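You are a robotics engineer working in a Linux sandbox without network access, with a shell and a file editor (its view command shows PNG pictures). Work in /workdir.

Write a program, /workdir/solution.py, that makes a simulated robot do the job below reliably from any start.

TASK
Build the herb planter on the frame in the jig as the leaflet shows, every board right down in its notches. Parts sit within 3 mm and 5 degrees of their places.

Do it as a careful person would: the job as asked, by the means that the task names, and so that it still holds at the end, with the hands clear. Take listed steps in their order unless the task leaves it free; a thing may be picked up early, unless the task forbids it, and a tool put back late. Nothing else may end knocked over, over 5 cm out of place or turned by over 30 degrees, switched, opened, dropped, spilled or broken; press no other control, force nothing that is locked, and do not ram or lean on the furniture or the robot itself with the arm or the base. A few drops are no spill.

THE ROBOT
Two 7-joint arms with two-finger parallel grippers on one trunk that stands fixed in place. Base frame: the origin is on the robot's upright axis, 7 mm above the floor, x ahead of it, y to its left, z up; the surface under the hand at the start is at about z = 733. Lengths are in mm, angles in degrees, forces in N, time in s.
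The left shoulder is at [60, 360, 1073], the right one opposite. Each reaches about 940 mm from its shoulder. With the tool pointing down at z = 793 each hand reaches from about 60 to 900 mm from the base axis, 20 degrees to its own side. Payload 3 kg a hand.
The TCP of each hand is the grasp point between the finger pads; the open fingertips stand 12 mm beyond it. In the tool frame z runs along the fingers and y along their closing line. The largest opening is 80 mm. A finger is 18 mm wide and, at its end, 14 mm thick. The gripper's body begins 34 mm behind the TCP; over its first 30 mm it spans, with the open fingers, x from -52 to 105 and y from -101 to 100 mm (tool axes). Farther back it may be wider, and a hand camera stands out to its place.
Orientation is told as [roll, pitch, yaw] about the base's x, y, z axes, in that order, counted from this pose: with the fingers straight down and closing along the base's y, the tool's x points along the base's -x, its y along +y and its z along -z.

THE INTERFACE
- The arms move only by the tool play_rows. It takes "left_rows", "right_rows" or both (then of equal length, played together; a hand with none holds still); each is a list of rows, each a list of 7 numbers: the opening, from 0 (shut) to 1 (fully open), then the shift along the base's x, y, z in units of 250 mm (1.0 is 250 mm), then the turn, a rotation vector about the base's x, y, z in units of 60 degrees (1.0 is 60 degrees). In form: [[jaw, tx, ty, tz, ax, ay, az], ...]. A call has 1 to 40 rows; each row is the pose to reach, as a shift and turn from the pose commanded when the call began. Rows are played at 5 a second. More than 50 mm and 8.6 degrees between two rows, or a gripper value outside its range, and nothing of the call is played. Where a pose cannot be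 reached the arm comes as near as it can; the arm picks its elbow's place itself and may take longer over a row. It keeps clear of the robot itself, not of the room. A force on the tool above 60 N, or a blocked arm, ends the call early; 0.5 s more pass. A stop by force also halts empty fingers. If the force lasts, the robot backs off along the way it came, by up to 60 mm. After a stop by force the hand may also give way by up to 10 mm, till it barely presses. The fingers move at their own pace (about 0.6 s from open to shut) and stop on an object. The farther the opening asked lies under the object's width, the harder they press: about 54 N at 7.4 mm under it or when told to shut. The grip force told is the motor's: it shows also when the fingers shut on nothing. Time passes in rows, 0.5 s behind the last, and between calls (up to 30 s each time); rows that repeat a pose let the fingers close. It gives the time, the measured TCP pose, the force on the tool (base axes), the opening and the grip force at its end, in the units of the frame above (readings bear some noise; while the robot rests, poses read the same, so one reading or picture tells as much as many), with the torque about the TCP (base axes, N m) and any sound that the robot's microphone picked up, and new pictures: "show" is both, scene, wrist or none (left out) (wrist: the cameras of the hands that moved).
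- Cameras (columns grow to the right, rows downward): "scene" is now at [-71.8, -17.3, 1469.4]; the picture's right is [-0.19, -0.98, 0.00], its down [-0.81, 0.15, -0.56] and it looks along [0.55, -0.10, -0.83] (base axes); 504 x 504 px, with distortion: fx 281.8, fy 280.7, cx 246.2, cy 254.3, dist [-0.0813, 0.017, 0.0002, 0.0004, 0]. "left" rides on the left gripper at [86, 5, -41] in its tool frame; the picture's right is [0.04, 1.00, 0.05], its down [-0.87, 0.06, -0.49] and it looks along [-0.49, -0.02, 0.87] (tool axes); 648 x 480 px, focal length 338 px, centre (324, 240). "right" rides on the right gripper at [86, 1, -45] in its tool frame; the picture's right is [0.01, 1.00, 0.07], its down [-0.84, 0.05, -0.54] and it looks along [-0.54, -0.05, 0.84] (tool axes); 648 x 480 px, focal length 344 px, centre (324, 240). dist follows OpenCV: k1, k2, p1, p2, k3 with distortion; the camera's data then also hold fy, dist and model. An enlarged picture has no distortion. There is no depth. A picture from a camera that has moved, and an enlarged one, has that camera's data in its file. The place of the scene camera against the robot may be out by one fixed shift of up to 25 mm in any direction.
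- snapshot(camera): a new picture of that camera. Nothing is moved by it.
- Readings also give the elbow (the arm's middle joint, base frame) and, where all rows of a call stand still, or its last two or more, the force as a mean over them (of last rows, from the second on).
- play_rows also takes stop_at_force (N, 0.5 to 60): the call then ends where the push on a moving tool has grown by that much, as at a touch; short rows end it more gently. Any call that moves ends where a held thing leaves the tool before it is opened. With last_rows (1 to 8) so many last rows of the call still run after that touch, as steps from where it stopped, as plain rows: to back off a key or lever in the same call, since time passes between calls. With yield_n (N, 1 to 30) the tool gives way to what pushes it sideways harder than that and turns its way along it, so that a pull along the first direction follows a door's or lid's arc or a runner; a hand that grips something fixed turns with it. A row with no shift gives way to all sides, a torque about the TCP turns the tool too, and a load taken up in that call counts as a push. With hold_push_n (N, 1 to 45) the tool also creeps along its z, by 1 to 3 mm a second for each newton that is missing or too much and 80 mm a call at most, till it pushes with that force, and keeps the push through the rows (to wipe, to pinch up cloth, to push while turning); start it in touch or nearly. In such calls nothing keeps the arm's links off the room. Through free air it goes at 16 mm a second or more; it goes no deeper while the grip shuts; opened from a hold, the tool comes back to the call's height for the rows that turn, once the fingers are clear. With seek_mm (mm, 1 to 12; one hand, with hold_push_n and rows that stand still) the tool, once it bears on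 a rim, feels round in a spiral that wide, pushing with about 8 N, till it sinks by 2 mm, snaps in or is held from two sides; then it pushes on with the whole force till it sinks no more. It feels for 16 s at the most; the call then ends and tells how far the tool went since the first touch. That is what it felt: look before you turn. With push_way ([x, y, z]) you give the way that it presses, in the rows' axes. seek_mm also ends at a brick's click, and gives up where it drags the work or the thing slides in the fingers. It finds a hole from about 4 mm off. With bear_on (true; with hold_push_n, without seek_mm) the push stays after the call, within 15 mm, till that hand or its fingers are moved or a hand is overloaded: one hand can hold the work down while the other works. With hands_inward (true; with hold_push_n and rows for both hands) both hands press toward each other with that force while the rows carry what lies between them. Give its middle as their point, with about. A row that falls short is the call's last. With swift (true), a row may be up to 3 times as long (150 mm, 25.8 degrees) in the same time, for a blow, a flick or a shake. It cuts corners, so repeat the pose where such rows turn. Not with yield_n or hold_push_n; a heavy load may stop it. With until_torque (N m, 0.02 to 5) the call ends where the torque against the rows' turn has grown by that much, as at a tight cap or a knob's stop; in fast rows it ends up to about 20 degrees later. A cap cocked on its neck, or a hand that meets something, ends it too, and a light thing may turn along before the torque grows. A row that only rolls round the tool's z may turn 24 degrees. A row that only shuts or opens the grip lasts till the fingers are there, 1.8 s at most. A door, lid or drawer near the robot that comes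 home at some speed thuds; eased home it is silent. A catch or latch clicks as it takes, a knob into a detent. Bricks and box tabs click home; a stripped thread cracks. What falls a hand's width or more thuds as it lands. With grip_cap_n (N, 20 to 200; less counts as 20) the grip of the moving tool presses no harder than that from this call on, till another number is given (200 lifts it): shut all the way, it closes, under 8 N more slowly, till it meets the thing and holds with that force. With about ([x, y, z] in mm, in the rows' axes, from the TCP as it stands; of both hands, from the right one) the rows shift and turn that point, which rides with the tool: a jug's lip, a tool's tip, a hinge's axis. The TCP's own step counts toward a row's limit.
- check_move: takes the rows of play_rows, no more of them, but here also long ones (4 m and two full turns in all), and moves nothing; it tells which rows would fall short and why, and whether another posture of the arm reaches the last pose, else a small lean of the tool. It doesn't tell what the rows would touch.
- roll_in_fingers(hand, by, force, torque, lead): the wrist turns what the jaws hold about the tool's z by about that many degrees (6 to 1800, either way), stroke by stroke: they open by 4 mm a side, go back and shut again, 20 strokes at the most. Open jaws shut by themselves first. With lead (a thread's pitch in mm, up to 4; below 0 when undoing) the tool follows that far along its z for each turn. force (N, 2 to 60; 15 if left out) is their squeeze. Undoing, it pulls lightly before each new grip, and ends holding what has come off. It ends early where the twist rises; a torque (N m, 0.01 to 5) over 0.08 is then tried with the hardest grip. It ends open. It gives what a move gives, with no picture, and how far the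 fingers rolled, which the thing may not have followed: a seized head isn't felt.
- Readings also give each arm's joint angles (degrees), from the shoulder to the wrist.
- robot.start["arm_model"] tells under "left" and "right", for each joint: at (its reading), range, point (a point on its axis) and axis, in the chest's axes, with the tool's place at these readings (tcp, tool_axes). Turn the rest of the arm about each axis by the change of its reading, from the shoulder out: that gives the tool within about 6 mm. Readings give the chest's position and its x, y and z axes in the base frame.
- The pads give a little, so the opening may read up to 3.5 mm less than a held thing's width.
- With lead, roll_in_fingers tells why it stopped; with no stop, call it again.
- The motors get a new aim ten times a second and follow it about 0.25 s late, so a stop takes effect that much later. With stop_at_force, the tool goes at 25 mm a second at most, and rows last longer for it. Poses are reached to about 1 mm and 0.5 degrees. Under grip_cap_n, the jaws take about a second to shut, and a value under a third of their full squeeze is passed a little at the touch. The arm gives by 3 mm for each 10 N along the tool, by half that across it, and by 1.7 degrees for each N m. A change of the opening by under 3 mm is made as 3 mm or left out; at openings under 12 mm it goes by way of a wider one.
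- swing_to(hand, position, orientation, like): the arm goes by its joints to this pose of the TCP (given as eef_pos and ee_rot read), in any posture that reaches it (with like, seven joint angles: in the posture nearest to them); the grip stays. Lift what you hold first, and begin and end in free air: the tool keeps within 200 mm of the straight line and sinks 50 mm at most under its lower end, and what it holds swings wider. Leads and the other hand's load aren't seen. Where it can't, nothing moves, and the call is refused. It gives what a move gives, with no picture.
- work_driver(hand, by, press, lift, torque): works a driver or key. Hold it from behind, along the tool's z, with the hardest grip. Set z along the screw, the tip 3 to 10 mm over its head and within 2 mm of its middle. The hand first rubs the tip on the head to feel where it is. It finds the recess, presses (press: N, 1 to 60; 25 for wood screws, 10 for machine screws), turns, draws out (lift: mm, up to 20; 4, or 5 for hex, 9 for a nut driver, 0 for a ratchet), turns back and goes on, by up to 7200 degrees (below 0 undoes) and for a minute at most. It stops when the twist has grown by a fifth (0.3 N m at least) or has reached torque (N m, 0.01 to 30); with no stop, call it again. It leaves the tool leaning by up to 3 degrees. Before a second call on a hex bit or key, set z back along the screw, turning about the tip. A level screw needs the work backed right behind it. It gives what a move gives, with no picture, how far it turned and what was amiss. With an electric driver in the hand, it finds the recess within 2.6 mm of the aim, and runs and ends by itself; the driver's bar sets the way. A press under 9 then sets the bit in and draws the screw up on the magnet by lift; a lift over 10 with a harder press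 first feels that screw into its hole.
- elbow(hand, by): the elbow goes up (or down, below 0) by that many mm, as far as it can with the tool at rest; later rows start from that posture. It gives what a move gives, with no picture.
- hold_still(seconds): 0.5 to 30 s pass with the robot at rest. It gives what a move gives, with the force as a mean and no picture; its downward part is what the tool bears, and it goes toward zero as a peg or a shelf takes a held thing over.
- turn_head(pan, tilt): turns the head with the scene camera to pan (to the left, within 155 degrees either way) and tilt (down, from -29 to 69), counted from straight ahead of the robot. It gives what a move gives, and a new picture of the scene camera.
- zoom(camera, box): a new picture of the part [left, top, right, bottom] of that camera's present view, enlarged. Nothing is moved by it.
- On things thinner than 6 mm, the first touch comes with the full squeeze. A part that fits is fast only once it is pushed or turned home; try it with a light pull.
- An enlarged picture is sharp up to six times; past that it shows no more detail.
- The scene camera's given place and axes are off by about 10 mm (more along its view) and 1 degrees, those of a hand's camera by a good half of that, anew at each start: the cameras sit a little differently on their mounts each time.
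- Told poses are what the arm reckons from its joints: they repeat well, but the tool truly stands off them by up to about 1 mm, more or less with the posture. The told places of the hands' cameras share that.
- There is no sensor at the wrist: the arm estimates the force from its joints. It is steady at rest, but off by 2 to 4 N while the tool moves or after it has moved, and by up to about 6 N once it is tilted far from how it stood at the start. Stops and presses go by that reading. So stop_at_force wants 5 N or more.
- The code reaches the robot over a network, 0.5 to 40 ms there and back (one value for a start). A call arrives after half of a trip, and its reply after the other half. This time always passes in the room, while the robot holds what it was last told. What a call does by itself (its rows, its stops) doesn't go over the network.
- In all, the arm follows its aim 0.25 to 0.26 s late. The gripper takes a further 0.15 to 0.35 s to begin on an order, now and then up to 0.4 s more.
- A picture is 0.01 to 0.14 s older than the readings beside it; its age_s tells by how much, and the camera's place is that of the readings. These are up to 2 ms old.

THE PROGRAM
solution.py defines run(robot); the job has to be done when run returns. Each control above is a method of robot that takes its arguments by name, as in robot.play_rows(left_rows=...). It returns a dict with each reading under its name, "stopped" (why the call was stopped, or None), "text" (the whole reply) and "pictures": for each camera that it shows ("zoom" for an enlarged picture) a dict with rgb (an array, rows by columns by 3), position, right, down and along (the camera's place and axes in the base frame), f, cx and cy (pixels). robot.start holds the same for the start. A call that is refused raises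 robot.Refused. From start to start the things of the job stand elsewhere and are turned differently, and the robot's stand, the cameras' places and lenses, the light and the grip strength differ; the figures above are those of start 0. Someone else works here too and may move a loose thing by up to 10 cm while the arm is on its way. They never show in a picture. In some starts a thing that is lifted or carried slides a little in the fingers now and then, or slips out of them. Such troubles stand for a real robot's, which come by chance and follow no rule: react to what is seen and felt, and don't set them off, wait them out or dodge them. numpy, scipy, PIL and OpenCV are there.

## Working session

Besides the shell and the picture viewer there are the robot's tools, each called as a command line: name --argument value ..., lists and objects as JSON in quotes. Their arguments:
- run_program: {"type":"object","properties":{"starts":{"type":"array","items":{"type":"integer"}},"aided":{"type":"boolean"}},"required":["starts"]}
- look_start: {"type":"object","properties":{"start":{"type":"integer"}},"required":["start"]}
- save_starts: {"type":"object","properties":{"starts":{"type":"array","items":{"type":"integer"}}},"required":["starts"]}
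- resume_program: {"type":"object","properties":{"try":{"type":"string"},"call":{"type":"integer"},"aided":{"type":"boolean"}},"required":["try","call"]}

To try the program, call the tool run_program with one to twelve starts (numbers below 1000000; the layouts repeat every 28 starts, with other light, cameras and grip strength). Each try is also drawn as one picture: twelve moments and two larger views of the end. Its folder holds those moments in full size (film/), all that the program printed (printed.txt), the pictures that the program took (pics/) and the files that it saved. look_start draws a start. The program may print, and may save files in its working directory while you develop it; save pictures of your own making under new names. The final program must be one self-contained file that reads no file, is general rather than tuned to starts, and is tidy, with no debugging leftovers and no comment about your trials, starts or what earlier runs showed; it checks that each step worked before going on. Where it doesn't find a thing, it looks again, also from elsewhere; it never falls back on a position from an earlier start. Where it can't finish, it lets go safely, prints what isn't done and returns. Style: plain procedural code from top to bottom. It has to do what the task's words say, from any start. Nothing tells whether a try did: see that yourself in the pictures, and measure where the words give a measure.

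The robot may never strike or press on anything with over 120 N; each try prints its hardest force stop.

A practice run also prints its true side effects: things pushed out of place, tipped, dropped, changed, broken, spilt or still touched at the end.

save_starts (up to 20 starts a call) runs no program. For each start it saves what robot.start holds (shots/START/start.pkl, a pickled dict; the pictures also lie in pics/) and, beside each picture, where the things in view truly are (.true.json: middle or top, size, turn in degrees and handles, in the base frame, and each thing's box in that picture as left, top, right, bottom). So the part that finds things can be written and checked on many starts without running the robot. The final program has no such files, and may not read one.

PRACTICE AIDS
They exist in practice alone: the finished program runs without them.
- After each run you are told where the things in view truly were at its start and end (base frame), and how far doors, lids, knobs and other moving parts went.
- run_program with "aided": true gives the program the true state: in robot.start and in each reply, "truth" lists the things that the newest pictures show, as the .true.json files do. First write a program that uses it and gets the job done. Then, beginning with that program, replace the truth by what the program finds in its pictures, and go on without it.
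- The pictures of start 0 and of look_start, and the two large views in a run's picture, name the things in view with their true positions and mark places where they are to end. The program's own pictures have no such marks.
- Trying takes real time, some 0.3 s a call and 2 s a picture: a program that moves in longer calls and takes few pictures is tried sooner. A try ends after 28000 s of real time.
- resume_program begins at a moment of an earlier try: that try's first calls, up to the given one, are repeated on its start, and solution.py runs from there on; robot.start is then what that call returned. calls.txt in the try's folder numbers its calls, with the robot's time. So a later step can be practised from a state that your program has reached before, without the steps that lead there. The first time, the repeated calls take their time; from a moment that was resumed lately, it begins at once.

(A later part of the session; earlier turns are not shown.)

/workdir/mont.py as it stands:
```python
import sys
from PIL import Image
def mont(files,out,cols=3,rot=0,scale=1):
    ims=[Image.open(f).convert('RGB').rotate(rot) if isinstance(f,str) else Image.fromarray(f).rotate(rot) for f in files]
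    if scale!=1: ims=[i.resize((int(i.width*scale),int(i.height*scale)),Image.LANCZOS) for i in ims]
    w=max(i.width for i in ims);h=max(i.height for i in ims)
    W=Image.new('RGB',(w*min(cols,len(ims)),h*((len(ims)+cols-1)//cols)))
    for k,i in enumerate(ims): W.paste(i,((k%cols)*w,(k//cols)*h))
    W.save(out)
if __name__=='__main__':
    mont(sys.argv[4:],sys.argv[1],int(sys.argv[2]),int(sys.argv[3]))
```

View /workdir/pics/a.png

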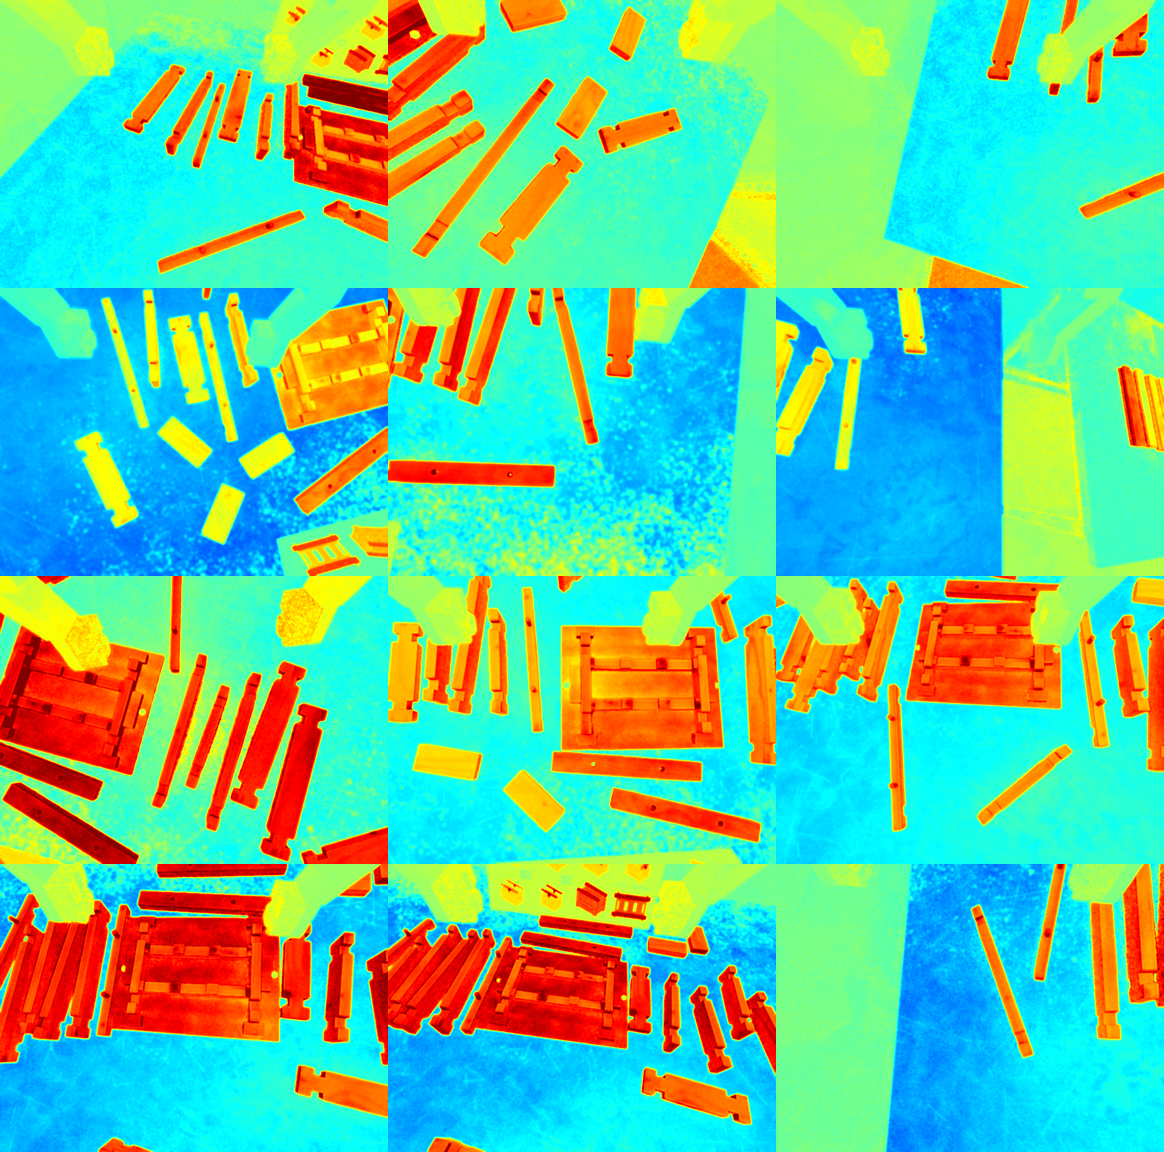

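```bash
mkdir -p /workdir/src; cd /workdir; cat > src/a_base.py <<'EOF'
"""Builds the herb planter: floor slats, six courses of notched boards, dowelled strips and cap rails.

Lengths are in mm and angles in degrees; a pose is a 4 x 4 matrix in the base frame.
"""
import itertools
from types import SimpleNamespace

import cv2
import numpy as np
from scipy import ndimage
from scipy.optimize import least_squares
from scipy.spatial.transform import Rotation

HANDS = ("right", "left")
SIDE = {"right": -1, "left": 1}
OTHER = {"right": "left", "left": "right"}
DOWN = np.diag([-1.0, 1.0, -1.0, 1.0])

# What is known of the robot and the bench; run() fills it in.
world = SimpleNamespace()


class GiveUp(Exception):
    """The job cannot be finished."""


# ---------------------------------------------------------------- poses

def shift(x=0.0, y=0.0, z=0.0):
    pose = np.eye(4)
    pose[:3, 3] = x, y, z
    return pose


def turn(x=0.0, y=0.0, z=0.0):
    """A turn by the rotation vector (x, y, z)."""
    pose = np.eye(4)
    pose[:3, :3] = cv2.Rodrigues(np.radians([float(x), y, z]))[0]
    return pose


def nudge(six):
    return shift(*six[:3]) @ turn(*six[3:6])


def inverse(pose):
    return np.linalg.inv(pose)


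def apply(pose, points):
    return np.asarray(points) @ pose[:3, :3].T + pose[:3, 3]


def heading(pose):
    return np.degrees(np.arctan2(pose[1, 0], pose[0, 0]))


def wrap(angle, period=360.0):
    return (angle + period / 2) % period - period / 2


def difference(goal, start):
    """The shift and the rotation vector, in base axes, that lead from start to goal."""
    spin = Rotation.from_matrix(goal[:3, :3] @ start[:3, :3].T).as_rotvec(degrees=True)
    return goal[:3, 3] - start[:3, 3], spin


def apart(goal, start):
    return tuple(np.linalg.norm(v) for v in difference(goal, start))


def at_height(pose, z):
    return shift(z=z - pose[2, 3]) @ pose

EOF
cat > src/b_arms.py <<'EOF'

# ---------------------------------------------------------------- arms

def shoulder(hand):
    return np.add(world.robot.start["chest position"], world.robot.start["arm_model"][hand]["point"][0])


def tool_pose(hand):
    pose = shift(*world.reply[hand + "_eef_pos"])
    pose[:3, :3] = Rotation.from_euler("xyz", world.reply[hand + "_ee_rot"], degrees=True).as_matrix()
    return pose @ DOWN


def opening(hand):
    return world.reply[hand + "_gripper_width"]


def stretch(hand, pose):
    """How far the wrist has to be from the shoulder for this tool pose."""
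    arm = pose[:3, 3] - 207 * pose[:3, 2] - shoulder(hand)
    along = arm @ pose[:3, 2]
    return np.hypot(along, np.sqrt(arm @ arm - along ** 2) - 88)


def lean_and_twist(hand, pose):
    """Splits a tool pose into its lean from the vertical and its yaw, counted from mid-range of the wrist."""
    x, y, z = pose[:3, 2]
    lean = np.array([y, -x]) * np.degrees(np.arctan2(np.hypot(x, y), -z)) / max(np.hypot(x, y), 1e-9)
    out = pose[:3, 3] - 207 * pose[:3, 2] - shoulder(hand)
    middle = np.degrees(np.arctan2(out[1], out[0])) - 45 * SIDE[hand]
    return lean, middle, wrap(heading(turn(*-lean) @ pose @ DOWN) - middle)


def in_reach(hand, pose):
    return 230 < stretch(hand, pose) < 708 and abs(lean_and_twist(hand, pose)[2]) < 148


def waypoints(hand, start, goals, step=45.0, angle=8.0):
    """Poses along straight lines through the goals, turning the way that the wrist can follow."""
    poses = []
    for goal in goals:
        ends = []
        for pose in (start, goal):
            lean, middle, twist = lean_and_twist(hand, pose)
            ends.append(np.array([*pose[:3, 3], *lean, middle + twist]))
        change = ends[1] - ends[0]
        count = int(max(np.linalg.norm(change[:3]) / step, np.linalg.norm(change[3:]) / angle)) + 1
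        while True:
            steps = ends[0] + np.outer(np.arange(1, count + 1) / count, change)
            leg = [shift(*v[:3]) @ turn(*v[3:5]) @ turn(z=v[5]) @ DOWN for v in steps]
            cosines = [(np.sum(a[:3, :3] * b[:3, :3]) - 1) / 2 for a, b in zip([start] + leg, leg)]
            if min(cosines) >= np.cos(np.radians(angle * 1.03)):
                break
            count += 1
        poses += leg
        start = goal
    return poses


def rows_for(hand, poses):
    steps = [difference(pose, world.aim[hand]) for pose in poses]
    return [[float(v) for v in (world.jaw[hand] / 80, *way / 250, *spin / 60)] for way, spin in steps]


def can_move(hand, *goals):
    poses = waypoints(hand, world.aim[hand], goals, step=250, angle=40)
    try:
        return "fall short" not in world.robot.check_move(**{hand + "_rows": rows_for(hand, poses)})["text"]
    except world.robot.Refused:
        return False


def play(hand, poses, **options):
    """Plays the poses as rows; tells whether the tool came to the last one unstopped."""
    for first in range(0, len(poses), 20):
        batch = poses[first:first + 20]
        world.reply = world.robot.play_rows(**{hand + "_rows": rows_for(hand, batch)}, **options)
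        way, spin = difference(tool_pose(hand), batch[-1])
        if world.reply["stopped"] or np.linalg.norm(way) > 8 or np.linalg.norm(spin) > 4:
            world.aim[hand] = tool_pose(hand)
            return False
        share = 0.3 if np.linalg.norm(way) < 1.3 and np.linalg.norm(spin) < 0.8 else 1.0
        world.aim[hand] = turn(*share * spin) @ batch[-1]
        world.aim[hand][:3, 3] = batch[-1][:3, 3] + share * way
    return True


def move(hand, *goals, step=45.0, settle=1, **options):
    poses = waypoints(hand, world.aim[hand], goals, step)
    return play(hand, poses + poses[-1:] * settle, **options)


def set_jaw(hand, width, **options):
    world.jaw[hand] = float(np.clip(width, 0, 80))
    return play(hand, [world.aim[hand]] * 2, **options)

EOF
cat > src/t_survey.py <<'EOF'
import pickle
def run(robot):
    world.robot=robot; world.reply=robot.start
    world.aim={h:tool_pose(h) for h in HANDS}; world.jaw={h:80. for h in HANDS}
    out=[]
    def keep(r):
        for k,p in r['pictures'].items():
            p=dict(p); p['cam']=k; p['read']={a:b for a,b in r.items() if a not in('pictures','text','truth')}
            out.append(p)
    keep(robot.start)
    def view(h,x,y,R):
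        g=shift(x,y,1110)@R@DOWN@shift(-86,0,43)
        while stretch(h,g)>690: g=shift(*(shoulder(h)-g[:3,3])[:2]*.015)@g
        c=can_move(h,g)
        ok=move(h,g)
        print(h,x,y,c,ok,round(stretch(h,g)),round(lean_and_twist(h,g)[2]),world.reply[h+'_joint angles'],np.round(apart(tool_pose(h),g),2))
        keep(robot.snapshot(camera=h))
    def park(h): move(h,shift(330,430*SIDE[h],1070)@DOWN)
    park('left')
    for h in HANDS:
        sg=SIDE[h]; ys=[]
        for k in range(6):
            y=sg*(70+140*k); ys.append(y)
            view(h,470,y,turn(x=sg*(10 if k%2 else -10))@turn(y=25))
            p=out[-1]
            P=np.array([[x,y+sg*220,740] for x in range(400,700,10)])-p['position']
            z=P@p['along'];u=np.clip(P@p['right']/z*p['f']+324,0,647).astype(int);v=np.clip(P@p['down']/z*p['f']+240,0,479).astype(int)
            a=cv2.GaussianBlur(p['rgb'].astype(np.float32),(0,0),2)+4; c=np.log(a[...,0]/a[...,1])
            if np.mean(c[v,u]<np.percentile(c,20)+.08)<.15: break
        view(h,620,y,turn(z=-sg*90)@turn(y=10))
        for y in ys[::-1]:
            az=np.degrees(np.arctan2(y-360*sg,600))
            view(h,760,y,turn(z=-sg*min(180,185-sg*az))@turn(y=36))
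        view(h,600,sg*150,turn(z=-sg*80)@turn(y=0))
        park(h)
    keep(robot.snapshot(camera='scene'))
    pickle.dump((out,robot.start['truth']),open('pics.pkl','wb'))
    print(' '*3000)
EOF
cat src/a_base.py src/b_arms.py src/t_survey.py > solution.py
```

```text
(no output)
```

run_program --starts '[0,4,7,10,13,17]' --aided true

```text
start 0: the program ran to its end; ended at 53 s after 70 calls; force stops 0; side effects: none; picture: runs/007_start0/film.png
truly, at the start (base frame, mm): floor slat middle [843.0, -562.0, 741.0], turned -6.0 degrees; floor slat middle [803.0, -471.0, 741.0], turned -100.0 degrees; floor slat middle [589.0, -722.0, 741.0], turned -35.0 degrees; long notched board middle [516.0, -618.0, 754.0], turned 177.0 degrees; long notched board middle [658.0, 30.0, 754.0], turned -12.0 degrees; short notched board middle [639.0, -377.0, 740.0], turned -9.0 degrees; short notched board middle [600.0, -431.0, 754.0], turned -13.0 degrees; long notched board middle [668.0, 69.0, 754.0], turned -7.0 degrees; long notched board middle [622.0, 119.0, 754.0], turned -6.0 degrees; short notched board middle [442.0, -440.0, 740.0], turned 75.0 degrees; short notched board middle [565.0, -496.0, 754.0], turned -3.0 degrees; long notched board middle [660.0, -15.0, 754.0], turned -5.0 degrees; long notched board middle [603.0, 267.0, 754.0], turned -167.0 degrees; short notched board middle [632.0, -576.0, 754.0], turned -10.0 degrees; short notched board middle [346.0, -146.0, 754.0], turned 74.0 degrees; dowelled strip middle [717.0, 173.0, 751.0], turned 163.0 degrees
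truly, at the end (base frame, mm): floor slat middle [843.0, -562.0, 741.0], turned -6.0 degrees; floor slat middle [803.0, -471.0, 741.0], turned -100.0 degrees; floor slat middle [589.0, -722.0, 741.0], turned -35.0 degrees; long notched board middle [516.0, -618.0, 754.0], turned 177.0 degrees; long notched board middle [658.0, 30.0, 754.0], turned -12.0 degrees; short notched board middle [639.0, -377.0, 740.0], turned -9.0 degrees; short notched board middle [600.0, -431.0, 754.0], turned -13.0 degrees; long notched board middle [668.0, 69.0, 754.0], turned -7.0 degrees; long notched board middle [622.0, 119.0, 754.0], turned -6.0 degrees; short notched board middle [442.0, -440.0, 740.0], turned 75.0 degrees; short notched board middle [565.0, -496.0, 754.0], turned -3.0 degrees; long notched board middle [660.0, -15.0, 754.0], turned -5.0 degrees; long notched board middle [603.0, 267.0, 754.0], turned -167.0 degrees; short notched board middle [632.0, -576.0, 754.0], turned -10.0 degrees; short notched board middle [346.0, -146.0, 754.0], turned 74.0 degrees; dowelled strip middle [717.0, 173.0, 751.0], turned 163.0 degrees

start 4: the program ran to its end; ended at 55 s after 70 calls; force stops 0; side effects: none; picture: runs/007_start4/film.png
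truly, at the start (base frame, mm): floor slat middle [858.0, -385.0, 755.0], turned 36.0 degrees; floor slat middle [777.0, -501.0, 755.0], turned -111.0 degrees; floor slat middle [860.0, -667.0, 755.0], turned -45.0 degrees; long notched board middle [761.0, 0.0, 766.0], turned -13.0 degrees; long notched board middle [599.0, -435.0, 766.0], turned -17.0 degrees; short notched board middle [486.0, -219.0, 766.0], turned 123.0 degrees; short notched board middle [645.0, -401.0, 766.0], turned -7.0 degrees; long notched board middle [785.0, 81.0, 766.0], turned -13.0 degrees; long notched board middle [757.0, 137.0, 754.0], turned 162.0 degrees; short notched board middle [769.0, 42.0, 766.0], turned -16.0 degrees; short notched board middle [612.0, -486.0, 766.0], turned -11.0 degrees; long notched board middle [825.0, 178.0, 754.0], turned 167.0 degrees; long notched board middle [911.0, 309.0, 754.0], turned 111.0 degrees; short notched board middle [628.0, -548.0, 754.0], turned -11.0 degrees; short notched board middle [692.0, -712.0, 754.0], turned 1.0 degrees; dowelled strip middle [551.0, -25.0, 764.0], turned -177.0 degrees
truly, at the end (base frame, mm): floor slat middle [858.0, -385.0, 755.0], turned 36.0 degrees; floor slat middle [777.0, -501.0, 755.0], turned -111.0 degrees; floor slat middle [860.0, -667.0, 755.0], turned -45.0 degrees; long notched board middle [761.0, 0.0, 766.0], turned -13.0 degrees; long notched board middle [599.0, -435.0, 766.0], turned -17.0 degrees; short notched board middle [486.0, -219.0, 766.0], turned 123.0 degrees; short notched board middle [645.0, -401.0, 766.0], turned -7.0 degrees; long notched board middle [785.0, 81.0, 766.0], turned -13.0 degrees; long notched board middle [757.0, 137.0, 754.0], turned 162.0 degrees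; short notched board middle [769.0, 42.0, 766.0], turned -16.0 degrees; short notched board middle [612.0, -486.0, 766.0], turned -11.0 degrees; long notched board middle [825.0, 178.0, 754.0], turned 167.0 degrees; long notched board middle [911.0, 309.0, 754.0], turned 111.0 degrees; short notched board middle [628.0, -548.0, 754.0], turned -11.0 degrees; short notched board middle [692.0, -712.0, 754.0], turned 1.0 degrees; dowelled strip middle [551.0, -25.0, 764.0], turned -177.0 degrees

start 7: the program ran to its end; ended at 51 s after 64 calls; force stops 0; side effects: none; picture: runs/007_start7/film.png
truly, at the start (base frame, mm): floor slat middle [778.0, -545.0, 757.0], turned 145.0 degrees; floor slat middle [856.0, -695.0, 757.0], turned 3.0 degrees; floor slat middle [680.0, -678.0, 757.0], turned -6.0 degrees; long notched board middle [774.0, -196.0, 769.0], turned -15.0 degrees; long notched board middle [770.0, 35.0, 769.0], turned 159.0 degrees; short notched board middle [617.0, -489.0, 769.0], turned -10.0 degrees; short notched board middle [525.0, -510.0, 769.0], turned -24.0 degrees; long notched board middle [814.0, -76.0, 756.0], turned 164.0 degrees; long notched board middle [502.0, -316.0, 769.0], turned 65.0 degrees; short notched board middle [500.0, -538.0, 769.0], turned -25.0 degrees; short notched board middle [730.0, -126.0, 769.0], turned 166.0 degrees; long notched board middle [551.0, -601.0, 769.0], turned -7.0 degrees; long notched board middle [827.0, 124.0, 756.0], turned 159.0 degrees; short notched board middle [526.0, -676.0, 756.0], turned -14.0 degrees; short notched board middle [706.0, -791.0, 756.0], turned 134.0 degrees; dowelled strip middle [501.0, -41.0, 766.0], turned -71.0 degrees
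truly, at the end (base frame, mm): floor slat middle [778.0, -545.0, 757.0], turned 145.0 degrees; floor slat middle [856.0, -695.0, 757.0], turned 3.0 degrees; floor slat middle [680.0, -678.0, 757.0], turned -6.0 degrees; long notched board middle [774.0, -196.0, 769.0], turned -15.0 degrees; long notched board middle [770.0, 35.0, 769.0], turned 159.0 degrees; short notched board middle [617.0, -489.0, 769.0], turned -10.0 degrees; short notched board middle [525.0, -510.0, 769.0], turned -24.0 degrees; long notched board middle [814.0, -76.0, 756.0], turned 164.0 degrees; long notched board middle [502.0, -316.0, 769.0], turned 65.0 degrees; short notched board middle [500.0, -538.0, 769.0], turned -25.0 degrees; short notched board middle [730.0, -126.0, 769.0], turned 166.0 degrees; long notched board middle [551.0, -601.0, 769.0], turned -7.0 degrees; long notched board middle [827.0, 124.0, 756.0], turned 159.0 degrees; short notched board middle [526.0, -676.0, 756.0], turned -14.0 degrees; short notched board middle [706.0, -791.0, 756.0], turned 134.0 degrees; dowelled strip middle [501.0, -41.0, 766.0], turned -71.0 degrees

start 10: the program ran to its end; ended at 53 s after 70 calls; force stops 0; side effects: none; picture: runs/007_start10/film.png
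truly, at the start (base frame, mm): floor slat middle [819.0, -122.0, 740.0], turned -67.0 degrees; floor slat middle [773.0, -262.0, 740.0], turned 40.0 degrees; floor slat middle [903.0, -216.0, 740.0], turned -34.0 degrees; long notched board middle [491.0, 364.0, 752.0], turned -172.0 degrees; long notched board middle [397.0, -163.0, 752.0], turned 172.0 degrees; short notched board middle [613.0, -136.0, 752.0], turned 4.0 degrees; short notched board middle [662.0, 227.0, 752.0], turned 179.0 degrees; long notched board middle [636.0, 324.0, 752.0], turned -3.0 degrees; long notched board middle [623.0, 276.0, 752.0], turned -178.0 degrees; short notched board middle [628.0, -233.0, 739.0], turned -176.0 degrees; short notched board middle [591.0, -291.0, 752.0], turned -4.0 degrees; long notched board middle [664.0, 456.0, 752.0], turned 26.0 degrees; long notched board middle [542.0, 506.0, 739.0], turned 9.0 degrees; short notched board middle [438.0, 169.0, 752.0], turned -100.0 degrees; short notched board middle [812.0, -400.0, 739.0], turned -162.0 degrees; dowelled strip middle [667.0, -186.0, 749.0], turned -177.0 degrees
truly, at the end (base frame, mm): floor slat middle [819.0, -122.0, 740.0], turned -67.0 degrees; floor slat middle [773.0, -262.0, 740.0], turned 40.0 degrees; floor slat middle [903.0, -216.0, 740.0], turned -34.0 degrees; long notched board middle [491.0, 364.0, 752.0], turned -172.0 degrees; long notched board middle [397.0, -163.0, 752.0], turned 172.0 degrees; short notched board middle [613.0, -136.0, 752.0], turned 4.0 degrees; short notched board middle [662.0, 227.0, 752.0], turned 179.0 degrees; long notched board middle [636.0, 324.0, 752.0], turned -3.0 degrees; long notched board middle [623.0, 276.0, 752.0], turned -178.0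 degrees; short notched board middle [628.0, -233.0, 739.0], turned -176.0 degrees; short notched board middle [591.0, -291.0, 752.0], turned -4.0 degrees; long notched board middle [664.0, 456.0, 752.0], turned 26.0 degrees; long notched board middle [542.0, 506.0, 739.0], turned 9.0 degrees; short notched board middle [438.0, 169.0, 752.0], turned -100.0 degrees; short notched board middle [812.0, -400.0, 739.0], turned -162.0 degrees; dowelled strip middle [667.0, -186.0, 749.0], turned -177.0 degrees

start 13: the program ran to its end; ended at 53 s after 70 calls; force stops 0; side effects: none; picture: runs/007_start13/film.png
truly, at the start (base frame, mm): floor slat middle [929.0, -416.0, 741.0], turned 39.0 degrees; floor slat middle [821.0, -285.0, 741.0], turned -168.0 degrees; floor slat middle [807.0, -378.0, 741.0], turned -102.0 degrees; long notched board middle [619.0, 89.0, 752.0], turned 21.0 degrees; long notched board middle [680.0, 161.0, 752.0], turned -3.0 degrees; short notched board middle [617.0, -258.0, 752.0], turned -4.0 degrees; short notched board middle [567.0, -310.0, 752.0], turned 17.0 degrees; long notched board middle [708.0, 203.0, 740.0], turned 175.0 degrees; long notched board middle [742.0, 261.0, 740.0], turned -1.0 degrees; short notched board middle [637.0, -344.0, 752.0], turned 8.0 degrees; short notched board middle [445.0, -211.0, 752.0], turned -77.0 degrees; long notched board middle [618.0, -408.0, 752.0], turned 171.0 degrees; long notched board middle [717.0, 421.0, 740.0], turned -5.0 degrees; short notched board middle [501.0, -454.0, 740.0], turned 180.0 degrees; short notched board middle [589.0, -571.0, 740.0], turned 45.0 degrees; dowelled strip middle [438.0, 56.0, 749.0], turned -75.0 degrees
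truly, at the end (base frame, mm): floor slat middle [929.0, -416.0, 741.0], turned 39.0 degrees; floor slat middle [821.0, -285.0, 741.0], turned -168.0 degrees; floor slat middle [807.0, -378.0, 741.0], turned -102.0 degrees; long notched board middle [619.0, 89.0, 752.0], turned 21.0 degrees; long notched board middle [680.0, 161.0, 752.0], turned -3.0 degrees; short notched board middle [617.0, -258.0, 752.0], turned -4.0 degrees; short notched board middle [567.0, -310.0, 752.0], turned 17.0 degrees; long notched board middle [708.0, 203.0, 740.0], turned 175.0 degrees; long notched board middle [742.0, 261.0, 740.0], turned -1.0 degrees; short notched board middle [637.0, -344.0, 752.0], turned 8.0 degrees; short notched board middle [445.0, -211.0, 752.0], turned -77.0 degrees; long notched board middle [618.0, -408.0, 752.0], turned 171.0 degrees; long notched board middle [717.0, 421.0, 740.0], turned -5.0 degrees; short notched board middle [501.0, -454.0, 740.0], turned 180.0 degrees; short notched board middle [589.0, -571.0, 740.0], turned 45.0 degrees; dowelled strip middle [438.0, 56.0, 749.0], turned -75.0 degrees

start 17: the program ran to its end; ended at 51 s after 64 calls; force stops 0; side effects: none; picture: runs/007_start17/film.png
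truly, at the start (base frame, mm): floor slat middle [842.0, -361.0, 741.0], turned -143.0 degrees; floor slat middle [940.0, -424.0, 741.0], turned -172.0 degrees; floor slat middle [834.0, -449.0, 741.0], turned 157.0 degrees; long notched board middle [708.0, 7.0, 740.0], turned 177.0 degrees; long notched board middle [419.0, 11.0, 752.0], turned -74.0 degrees; short notched board middle [680.0, -301.0, 752.0], turned 0.0 degrees; short notched board middle [627.0, 188.0, 752.0], turned -13.0 degrees; long notched board middle [400.0, -245.0, 752.0], turned -121.0 degrees; long notched board middle [599.0, -344.0, 752.0], turned -23.0 degrees; short notched board middle [561.0, -414.0, 752.0], turned -12.0 degrees; short notched board middle [609.0, -479.0, 752.0], turned -3.0 degrees; long notched board middle [766.0, 258.0, 740.0], turned -8.0 degrees; long notched board middle [777.0, 360.0, 740.0], turned 19.0 degrees; short notched board middle [493.0, -540.0, 740.0], turned 149.0 degrees; short notched board middle [722.0, -661.0, 740.0], turned 124.0 degrees; dowelled strip middle [715.0, 81.0, 750.0], turned 174.0 degrees
truly, at the end (base frame, mm): floor slat middle [842.0, -361.0, 741.0], turned -143.0 degrees; floor slat middle [940.0, -424.0, 741.0], turned -172.0 degrees; floor slat middle [834.0, -449.0, 741.0], turned 157.0 degrees; long notched board middle [708.0, 7.0, 740.0], turned 177.0 degrees; long notched board middle [419.0, 11.0, 752.0], turned -74.0 degrees; short notched board middle [680.0, -301.0, 752.0], turned 0.0 degrees; short notched board middle [627.0, 188.0, 752.0], turned -13.0 degrees; long notched board middle [400.0, -245.0, 752.0], turned -121.0 degrees; long notched board middle [599.0, -344.0, 752.0], turned -23.0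 degrees; short notched board middle [561.0, -414.0, 752.0], turned -12.0 degrees; short notched board middle [609.0, -479.0, 752.0], turned -3.0 degrees; long notched board middle [766.0, 258.0, 740.0], turned -8.0 degrees; long notched board middle [777.0, 360.0, 740.0], turned 19.0 degrees; short notched board middle [493.0, -540.0, 740.0], turned 149.0 degrees; short notched board middle [722.0, -661.0, 740.0], turned 124.0 degrees; dowelled strip middle [715.0, 81.0, 750.0], turned 174.0 degrees
```

```bash
cd /workdir; cat runs/006_start0/printed.txt | cut -c1-150; grep -c . runs/006*/printed.txt; grep False runs/006*/printed.txt
```

```text
cat: runs/006_start0/printed.txt: No such file or directory
grep: runs/006*/printed.txt: No such file or directory
grep: runs/006*/printed.txt: No such file or directory
```

```bash
cd /workdir; cat runs/007_start0/printed.txt | cut -c1-150; grep False runs/007*/printed.txt
cat > src/d_camera.py <<'EOF'

# ---------------------------------------------------------------- hand cameras

def make_view(hand, picture):
    """A hand camera's picture with all that is needed to measure in it."""
    told = np.eye(4)
    told[:3] = np.column_stack([picture[key] for key in ("right", "down", "along", "position")])
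    return SimpleNamespace(hand=hand, rgb=np.asarray(picture["rgb"], np.uint8), told=told, focal=picture["f"],
                           centre=np.array([picture["cx"], picture["cy"]]) - 0.5,
                           tool=tool_pose(hand), jaw=opening(hand), slopes=None)


def snap(hand):
    world.reply = world.robot.snapshot(camera=hand)
    return make_view(hand, world.reply["pictures"][hand])


def camera(view):
    return view.told @ world.mount[view.hand]


def project(view, points):
    """Pixels and depths of base-frame points."""
    local = apply(inverse(camera(view)), points)
    return local[..., :2] / np.maximum(local[..., 2:], 1.0) * view.focal + view.centre, local[..., 2]


def rays(view, pixels):
    """Unit rays through the pixels, in the camera's axes."""
    local = np.column_stack([(pixels - view.centre) / view.focal, np.ones(len(pixels))])
    return local / np.linalg.norm(local, axis=1, keepdims=True)


def sample(image, pixels, outside=0.0):
    pixels = np.clip(pixels, -9999, 9999).astype(np.float32)
    flat = pixels.ndim == 2
    values = cv2.remap(image, pixels[None] if flat else pixels, None, cv2.INTER_LINEAR, borderValue=(outside,) * 4)
    return values[0] if flat else values


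def silhouette(view, boxes, margin=0.0):
    mask = np.zeros(view.rgb.shape[:2], np.uint8)
    pixels, depth = project(view, corners(boxes, margin))
    for outline in pixels[depth.min(axis=1) > 5]:
        cv2.fillConvexPoly(mask, cv2.convexHull(np.clip(outline, -9999, 9999).round().astype(np.int32)), 1)
    return mask > 0


def finger_mask(view):
    return silhouette(view, placed(finger_boxes(view.jaw), view.tool), world.mount_doubt)


def redness(view, blur=0.8):
    image = cv2.GaussianBlur(view.rgb.astype(np.float32), (0, 0), blur) + 4
    return np.log(image[..., 0] / image[..., 1])


def woodness(view):
    """Redness against the grey of the fingers: above zero on wood, below on the green bench."""
    return redness(view) - world.grey[view.hand]


def balance_colours(views):
    for hand in {view.hand for view in views}:
        greys = []
        for view in (v for v in views if v.hand == hand):
            mask = silhouette(view, placed(finger_boxes(view.jaw), view.tool))
            blue = view.rgb[..., 2][mask]
            greys.append(np.median(redness(view)[mask][blue >= np.percentile(blue, 75)]))
        world.grey[hand] = np.median(greys)


def match_views(views):
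    """Matches of features between the views, as view numbers and rays, each n x 2."""
    finder = cv2.SIFT_create(1500, contrastThreshold=0.008)
    found = []
    for view in views:
        grey = cv2.cvtColor(view.rgb, cv2.COLOR_RGB2GRAY)
        keys, codes = finder.detectAndCompute(grey, np.uint8(~finger_mask(view)))
        found.append((rays(view, np.array([key.pt for key in keys]).reshape(-1, 2) - 0.25), codes))
    numbers, pairs = [], []
    for a, b in itertools.combinations(range(len(views)), 2):
        if apart(views[a].told, views[b].told)[0] < 380 and min(len(found[a][0]), len(found[b][0])) > 2:
            for best, second in cv2.BFMatcher().knnMatch(found[a][1], found[b][1], k=2):
                if best.distance < 0.75 * second.distance:
                    numbers.append((a, b))
                    pairs.append((found[a][0][best.queryIdx], found[b][0][best.trainIdx]))
    return np.array(numbers), np.array(pairs)


def triangulate(views, numbers, pairs):
    """Where matched rays meet, and by how many pixels they miss each other."""
    cameras = np.array([camera(view) for view in views])[numbers]
    ways = np.einsum("nkij,nkj->nki", cameras[:, :, :3, :3], pairs)
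    base = cameras[:, 1, :3, 3] - cameras[:, 0, :3, 3]
    normal = np.cross(ways[:, 0], ways[:, 1])
    reach = np.sum(np.cross(base, ways[:, 1]) * normal, axis=1) / np.sum(normal ** 2, axis=1)
    lever = np.linalg.norm(np.cross(base[:, None], ways), axis=(1, 2))
    miss = np.sum(base * normal, axis=1) / lever * views[0].focal
    return cameras[:, 0, :3, 3] + reach[:, None] * ways[:, 0], miss


def calibrate(views):
    """Finds how the cameras really sit on the hands; gives the points that two views agree on."""
    numbers, pairs = match_views(views)

    def misses(values, use):
        world.mount = {hand: nudge(six) for hand, six in zip(HANDS, values.reshape(2, 6))}
        return np.append(triangulate(views, numbers[use], pairs[use])[1], values * np.tile([0.1] * 3 + [1] * 3, 2))

    values = np.zeros(12)
    for limit in (30, 10, 4, 2):
        use = np.abs(triangulate(views, numbers, pairs)[1]) < limit
        values = least_squares(misses, values, loss="cauchy", f_scale=limit / 4, args=(use,)).x
        misses(values, use)
    world.mount_doubt = 2.0
    points, miss = triangulate(views, numbers, pairs)
    return points[np.abs(miss) < 1.0]

EOF
cat > src/c_shapes.py <<'EOF'

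# ---------------------------------------------------------------- boxes

def boxes_from(*spans):
    """Boxes (x0, x1, y0, y1, z0, z1) as an n x 5 x 3 array of three axes, middle and half sizes."""
    spans = np.array(spans, float).reshape(-1, 3, 2)
    boxes = np.zeros((len(spans), 5, 3))
    boxes[:, :3] = np.eye(3)
    boxes[:, 3] = spans.mean(axis=2)
    boxes[:, 4] = np.abs(spans[..., 1] - spans[..., 0]) / 2
    return boxes


def placed(boxes, pose):
    moved = boxes.copy()
    moved[:, :4] = boxes[:, :4] @ pose[:3, :3].T
    moved[:, 3] += pose[:3, 3]
    return moved


def corners(boxes, margin=0.0):
    signs = np.array(list(itertools.product((-1, 1), repeat=3)))
    return boxes[:, None, 3] + (signs * (boxes[:, None, 4] + margin)) @ boxes[:, :3]


def finger_boxes(width):
    steps = ((9, 0, 14, -7, 12), (10, 0, 18, -13, -7), (10, 0, 22, -20, -13), (11, 0, 27, -35, -20))
    return boxes_from(*[(-x, x, side * (width / 2 + inner), side * (width / 2 + outer), z0, z1)
                        for side in (-1, 1) for x, inner, outer, z0, z1 in steps])

EOF
cat > dev.py <<'EOF'
import pickle,glob,numpy as np,cv2,time,sys
from mont import mont
from PIL import Image
_src=''.join(open(f).read() for f in sorted(glob.glob('/workdir/src/[a-m]_*.py')))
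open('/tmp/lib_dev.py','w').write(_src)
exec(compile(_src,'/tmp/lib_dev.py','exec'))
np.set_printoptions(precision=2,suppress=True,linewidth=200)
def load(path):
    d,truth=pickle.load(open(path,'rb'))
    world.mount={h:np.eye(4) for h in HANDS}; world.mount_doubt=9.; world.grey={}
    world.robot=SimpleNamespace(start=d[0]['read'])
    views=[]
    for p in d:
        if p['cam'] in HANDS:
            world.reply=p['read']; views.append(make_view(p['cam'],p))
    return views,truth
EOF
cat > t1.py <<'EOF'
from dev import *
L=[]
for s in (0,4,7,10,13,17):
    views,truth=load(f'runs/007_start{s}/pics.pkl')
    t=time.time(); P=calibrate(views); balance_colours(views)
    h,e=np.histogram(P[:,2],np.arange(600,850,.5)); z=e[np.argmax(ndimage.gaussian_filter1d(h*1.,2))]+.25
    print(s,round(time.time()-t,1),len(P),z,truth[0]['foot_top_z'],world.grey,[np.concatenate(difference(world.mount[h],np.eye(4))) for h in HANDS])
    pickle.dump((world.mount,world.grey,P,z),open(f'runs/007_start{s}/cal.pkl','wb'))
    for v in views[:2]:
        im=v.rgb.copy()
        for b in project(v,corners(placed(finger_boxes(v.jaw),v.tool)))[0]:
            cv2.polylines(im,[cv2.convexHull(b.round().astype(np.int32))],True,(255,0,0))
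        L.append(im[300:])
mont(L,'pics/a.png',2)
EOF
python3 t1.py
```

```text
right 470 -70 True True 563 -69 [16.3, 14.6, 11.0, 103.8, 17.1, 80.8, 19.7] [0.52 0.19]
right 470 -210 True True 538 -64 [12.4, 8.6, 4.8, 110.3, -2.2, 88.0, 19.9] [0.47 0.25]
right 470 -350 True True 512 -42 [1.7, 4.0, -2.6, 116.5, 9.0, 84.9, -6.2] [0.48 0.28]
right 470 -490 True True 519 -36 [-3.2, 6.1, -8.6, 114.4, -13.2, 83.1, -5.3] [0.1  0.13]
right 470 -630 True True 580 -15 [-14.7, 16.7, -14.2, 99.6, -0.1, 90.7, -31.6] [0.19 0.19]
right 470 -770 True True 618 -12 [-19.0, 26.8, -20.3, 88.2, -13.7, 81.0, -32.1] [0.19 0.2 ]
right 620 -770 True True 574 73 [-25.1, 16.2, -3.9, 101.2, -9.3, 58.1, -114.3] [0.91 0.29]
right 760 -770 True True 578 136 [-38.7, 28.4, 8.7, 100.1, -8.6, 15.8, -175.5] [0.6  0.13]
right 760 -630 True True 518 137 [-35.2, 19.1, 13.7, 115.0, -11.0, 10.5, -174.3] [0.48 0.21]
right 760 -490 True True 480 139 [-31.0, 13.8, 19.8, 123.5, -7.5, 7.8, -179.0] [0.34 0.16]
right 760 -350 True True 468 134 [-18.2, 11.8, 17.5, 125.7, -17.4, 7.4, -165.5] [0.53 0.16]
right 760 -210 True True 487 119 [1.9, 14.0, 9.1, 119.7, -37.0, 13.5, -136.2] [0.26 0.19]
right 760 -70 True True 538 106 [14.9, 21.1, 9.6, 107.4, -44.3, 24.1, -120.5] [0.33 0.14]
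right 600 -150 True True 577 7 [17.5, 14.2, 11.6, 100.8, -3.4, 65.1, -49.8] [0.22 0.32]
left 470 70 True True 563 69 [22.6, 14.5, 4.2, 103.6, 18.4, 81.3, 18.8] [0.55 0.24]
left 470 210 True True 538 64 [18.5, 8.4, -1.8, 110.4, -1.2, 87.9, 19.2] [0.41 0.3 ]
left 470 350 True True 512 42 [7.9, 4.2, -8.9, 116.4, 9.1, 84.9, -6.2] [0.68 0.28]
left 620 350 True True 520 -33 [12.6, 5.3, -0.9, 114.5, -11.2, 62.7, -73.3] [0.56 0.36]
left 760 350 True True 468 -134 [-0.3, 11.1, 0.8, 126.2, -3.9, 6.8, -176.1] [0.77 0.21]
left 760 210 True True 487 -119 [20.6, 13.8, -9.5, 120.8, -25.7, 11.4, -144.4] [0.7  0.21]
left 760 70 True True 538 -106 [34.7, 20.9, -11.8, 109.1, -31.0, 19.8, -128.5] [0.72 0.26]
left 600 150 True True 577 -7 [37.3, 14.5, -10.3, 100.3, 2.7, 65.8, -53.7] [0.22 0.3 ]
                                                                                                                                                      Traceback (most recent call last):
  File "/workdir/t1.py", line 4, in <module>
    views,truth=load(f'runs/007_start{s}/pics.pkl')
                ~~~~^^^^^^^^^^^^^^^^^^^^^^^^^^^^^^^
  File "/workdir/dev.py", line 15, in load
    world.reply=p['read']; views.append(make_view(p['cam'],p))
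                                        ~~~~~~~~~^^^^^^^^^^^^
  File "/tmp/lib_dev.py", line 210, in make_view
    tool=tool_pose(hand), jaw=opening(hand), slopes=None)
         ~~~~~~~~~^^^^^^
  File "/tmp/lib_dev.py", line 83, in tool_pose
    pose = shift(*world.reply[hand + "_eef_pos"])
                  ~~~~~~~~~~~^^^^^^^^^^^^^^^^^^^
KeyError: 'right_eef_pos'
```

View /workdir/pics/a.png

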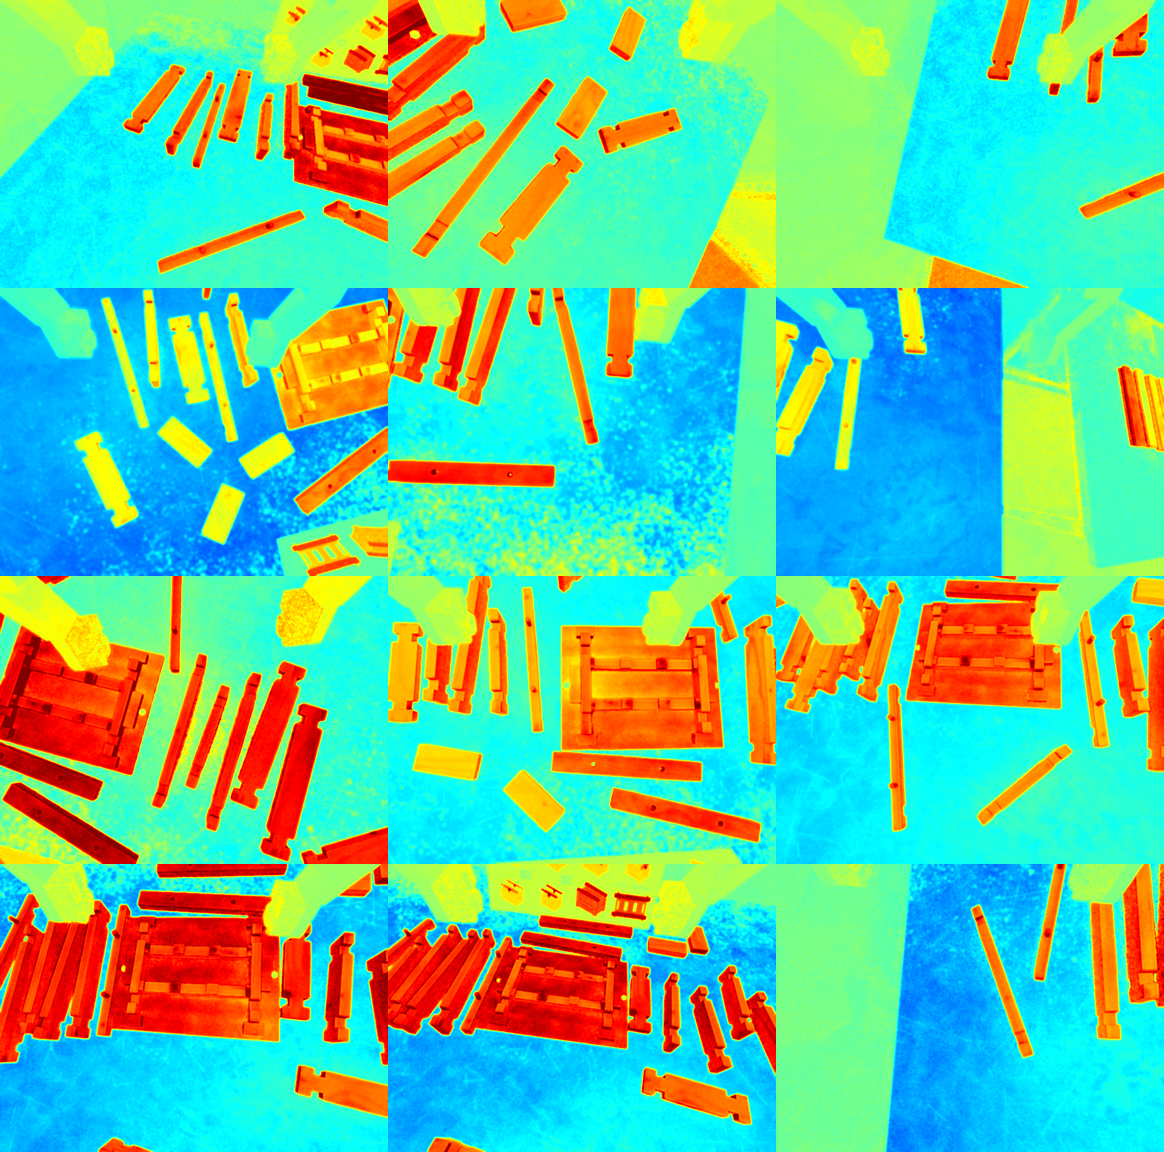

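```bash
cd /workdir; python3 - <<'EOF'
import re
s=open('src/d_camera.py').read()
a=s.index('def make_view'); b=s.index('def camera(')
s=s[:a]+'''def told_camera(picture):
    told = np.eye(4)
    told[:3] = np.column_stack([picture[key] for key in ("right", "down", "along", "position")])
    return told


def make_view(hand, picture):
    """A hand camera's picture with all that is needed to measure in it."""
    told = told_camera(picture)
    return SimpleNamespace(hand=hand, rgb=np.asarray(picture["rgb"], np.uint8), told=told, focal=picture["f"],
                           centre=np.array([picture["cx"], picture["cy"]]) - 0.5,
                           tool=told @ inverse(world.bracket[hand]), jaw=opening(hand), smooth=None)


def snap(hand):
    return make_view(hand, world.robot.snapshot(camera=hand)["pictures"][hand])


'''+s[b:]
open('src/d_camera.py','w').write(s)
s=open('dev.py').read()
s=s.replace("    views=[]\n","    views=[]; world.reply=d[0]['read']; world.bracket={p['cam']:inverse(tool_pose(p['cam']))@told_camera(p) for p in d[1:3]}\n").replace("world.reply=p['read']; ","")
open('dev.py','w').write(s)
EOF
python3 t1.py
```

```text
0 2.5 2986 731.25 [733.0, 750.0] {'left': np.float32(0.004615012), 'right': np.float32(0.029032264)} [array([-6.79,  1.12, -1.17, -0.03,  0.2 , -0.13]), array([-4.89, -0.77,  7.97,  0.31,  0.5 ,  0.36])]
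4 2.3 2855 747.25 [747.0, 763.0] {'left': np.float32(0.10982461), 'right': np.float32(0.012591034)} [array([-5.02,  1.46, -1.65,  0.04,  0.15, -0.23]), array([ 2.61,  3.  ,  3.7 , -0.48,  0.25,  0.1 ])]
7 2.0 2691 749.75 [749.0, 765.0] {'left': np.float32(0.04493918), 'right': np.float32(0.058680832)} [array([ 2.03,  0.89, -2.7 , -0.09,  0.03, -0.63]), array([-1.06,  1.97, -6.24, -0.04,  0.29, -0.43])]
10 2.5 5314 732.25 [732.0, 748.0] {'left': np.float32(0.022877797), 'right': np.float32(-0.0652165)} [array([ -4.81,   0.14, -10.63,   0.25,  -0.23,  -0.16]), array([-7.09, -2.31, -9.49, -0.03, -0.26, -0.31])]
13 2.6 6264 733.75 [734.0, 748.0] {'left': np.float32(0.003836535), 'right': np.float32(0.06376234)} [array([-1.38,  1.92, -6.74,  0.21, -0.25,  0.09]), array([-4.33, -1.62, -4.37,  0.37,  0.17,  0.34])]
17 2.2 5160 733.75 [734.0, 749.0] {'left': np.float32(-0.03673792), 'right': np.float32(4.1305168e-05)} [array([-8.69,  0.24,  8.92,  0.24, -0.66,  0.23]), array([-0.32, -2.51, -9.08,  0.48, -0.03,  0.15])]
```

View /workdir/pics/a.png

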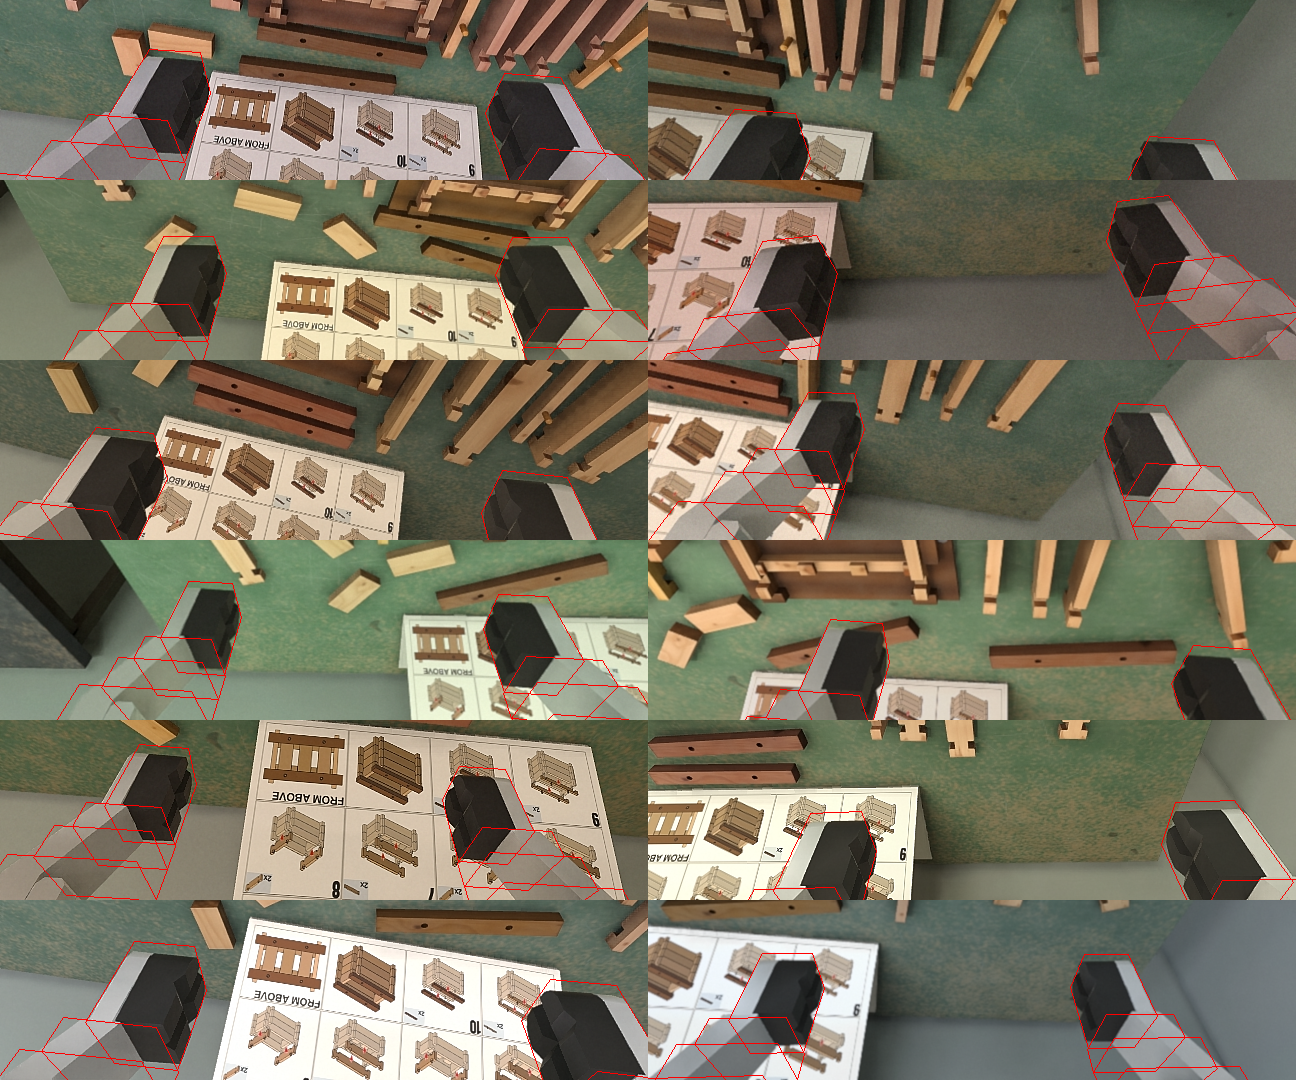

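```bash
cd /workdir; cat >> dev.py <<'EOF'
def loadcal(d):
    import os
    views,truth=load(d+'/pics.pkl')
    if not os.path.exists(d+'/cal.pkl'):
        P=calibrate(views); balance_colours(views)
        h,e=np.histogram(P[:,2],np.arange(600,850,.5)); z=e[np.argmax(ndimage.gaussian_filter1d(h*1.,2))]+.25
        pickle.dump((world.mount,world.grey,P,z),open(d+'/cal.pkl','wb'))
    world.mount,world.grey,P,world.bench=pickle.load(open(d+'/cal.pkl','rb')); world.mount_doubt=2.
    return views,truth,P
EOF
cat > t2.py <<'EOF'
from dev import *
L=[]
for s in (0,4,7,10,13,17):
    views,truth,P=loadcal(f'runs/007_start{s}')
    X,Y=np.meshgrid(np.arange(1150,200,-2),np.arange(750,-1050,-2),indexing='ij')
    G=np.stack([X,Y,0*X+world.bench+5],-1)
    m=np.full(X.shape,9.)
    for v in views[2:]:
        w=woodness(v); w[finger_mask(v)]=9
        m=np.minimum(m,sample(w,project(v,G)[0],9))
    im=cv2.applyColorMap(np.clip(128+m*300,0,255).astype(np.uint8),cv2.COLORMAP_JET)[...,::-1].copy(); im[m>3]=0
    L.append(im)
    # leaflet plane
    Q=P[(P[:,2]>world.bench+50)&(P[:,2]<1100)&(P[:,0]>750)&(P[:,0]<1200)]
    best=[]
    rng=np.random.default_rng(0)
    for _ in range(300):
        a=Q[rng.choice(len(Q),3,replace=False)]; n=np.cross(a[1]-a[0],a[2]-a[0]); n/=np.linalg.norm(n)+1e-9
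        i=np.flatnonzero(abs((Q-a[0])@n)<2)
        if len(i)>len(best): best=i
    c=Q[best].mean(0); n=np.linalg.svd(Q[best]-c)[2][2]; n*=np.sign(n[2])
    print(s,len(Q),len(best),c,'lean',np.degrees(np.arcsin(n[2])),'yaw',np.degrees(np.arctan2(-n[1],-n[0])),Q[best].max(0)[2]-world.bench)
mont(L,'pics/a.png',2)
EOF
python3 t2.py
```

```text
0 215 172 [ 950.52 -148.07  806.33] lean 30.739881982923087 yaw -5.94136779680068 128.9608008082257
4 17 17 [ 948.06 -337.86  813.35] lean 88.18783959862478 yaw -165.0750783249543 101.11150287532655
7 20 20 [ 937.39 -432.07  818.57] lean 6.161543636880778 yaw -163.6376017522083 215.50184141572174
10 110 87 [984.1   69.77 789.22] lean 28.10650281126957 yaw 3.1380466724668485 76.43651681759513
13 131 131 [946.16  -1.06 802.15] lean 85.90365863928176 yaw -10.245998996519171 114.33419172244112
17 14 12 [987.44 -64.03 788.24] lean 33.26083170039035 yaw -6.730501978137317 61.03059379971569
```

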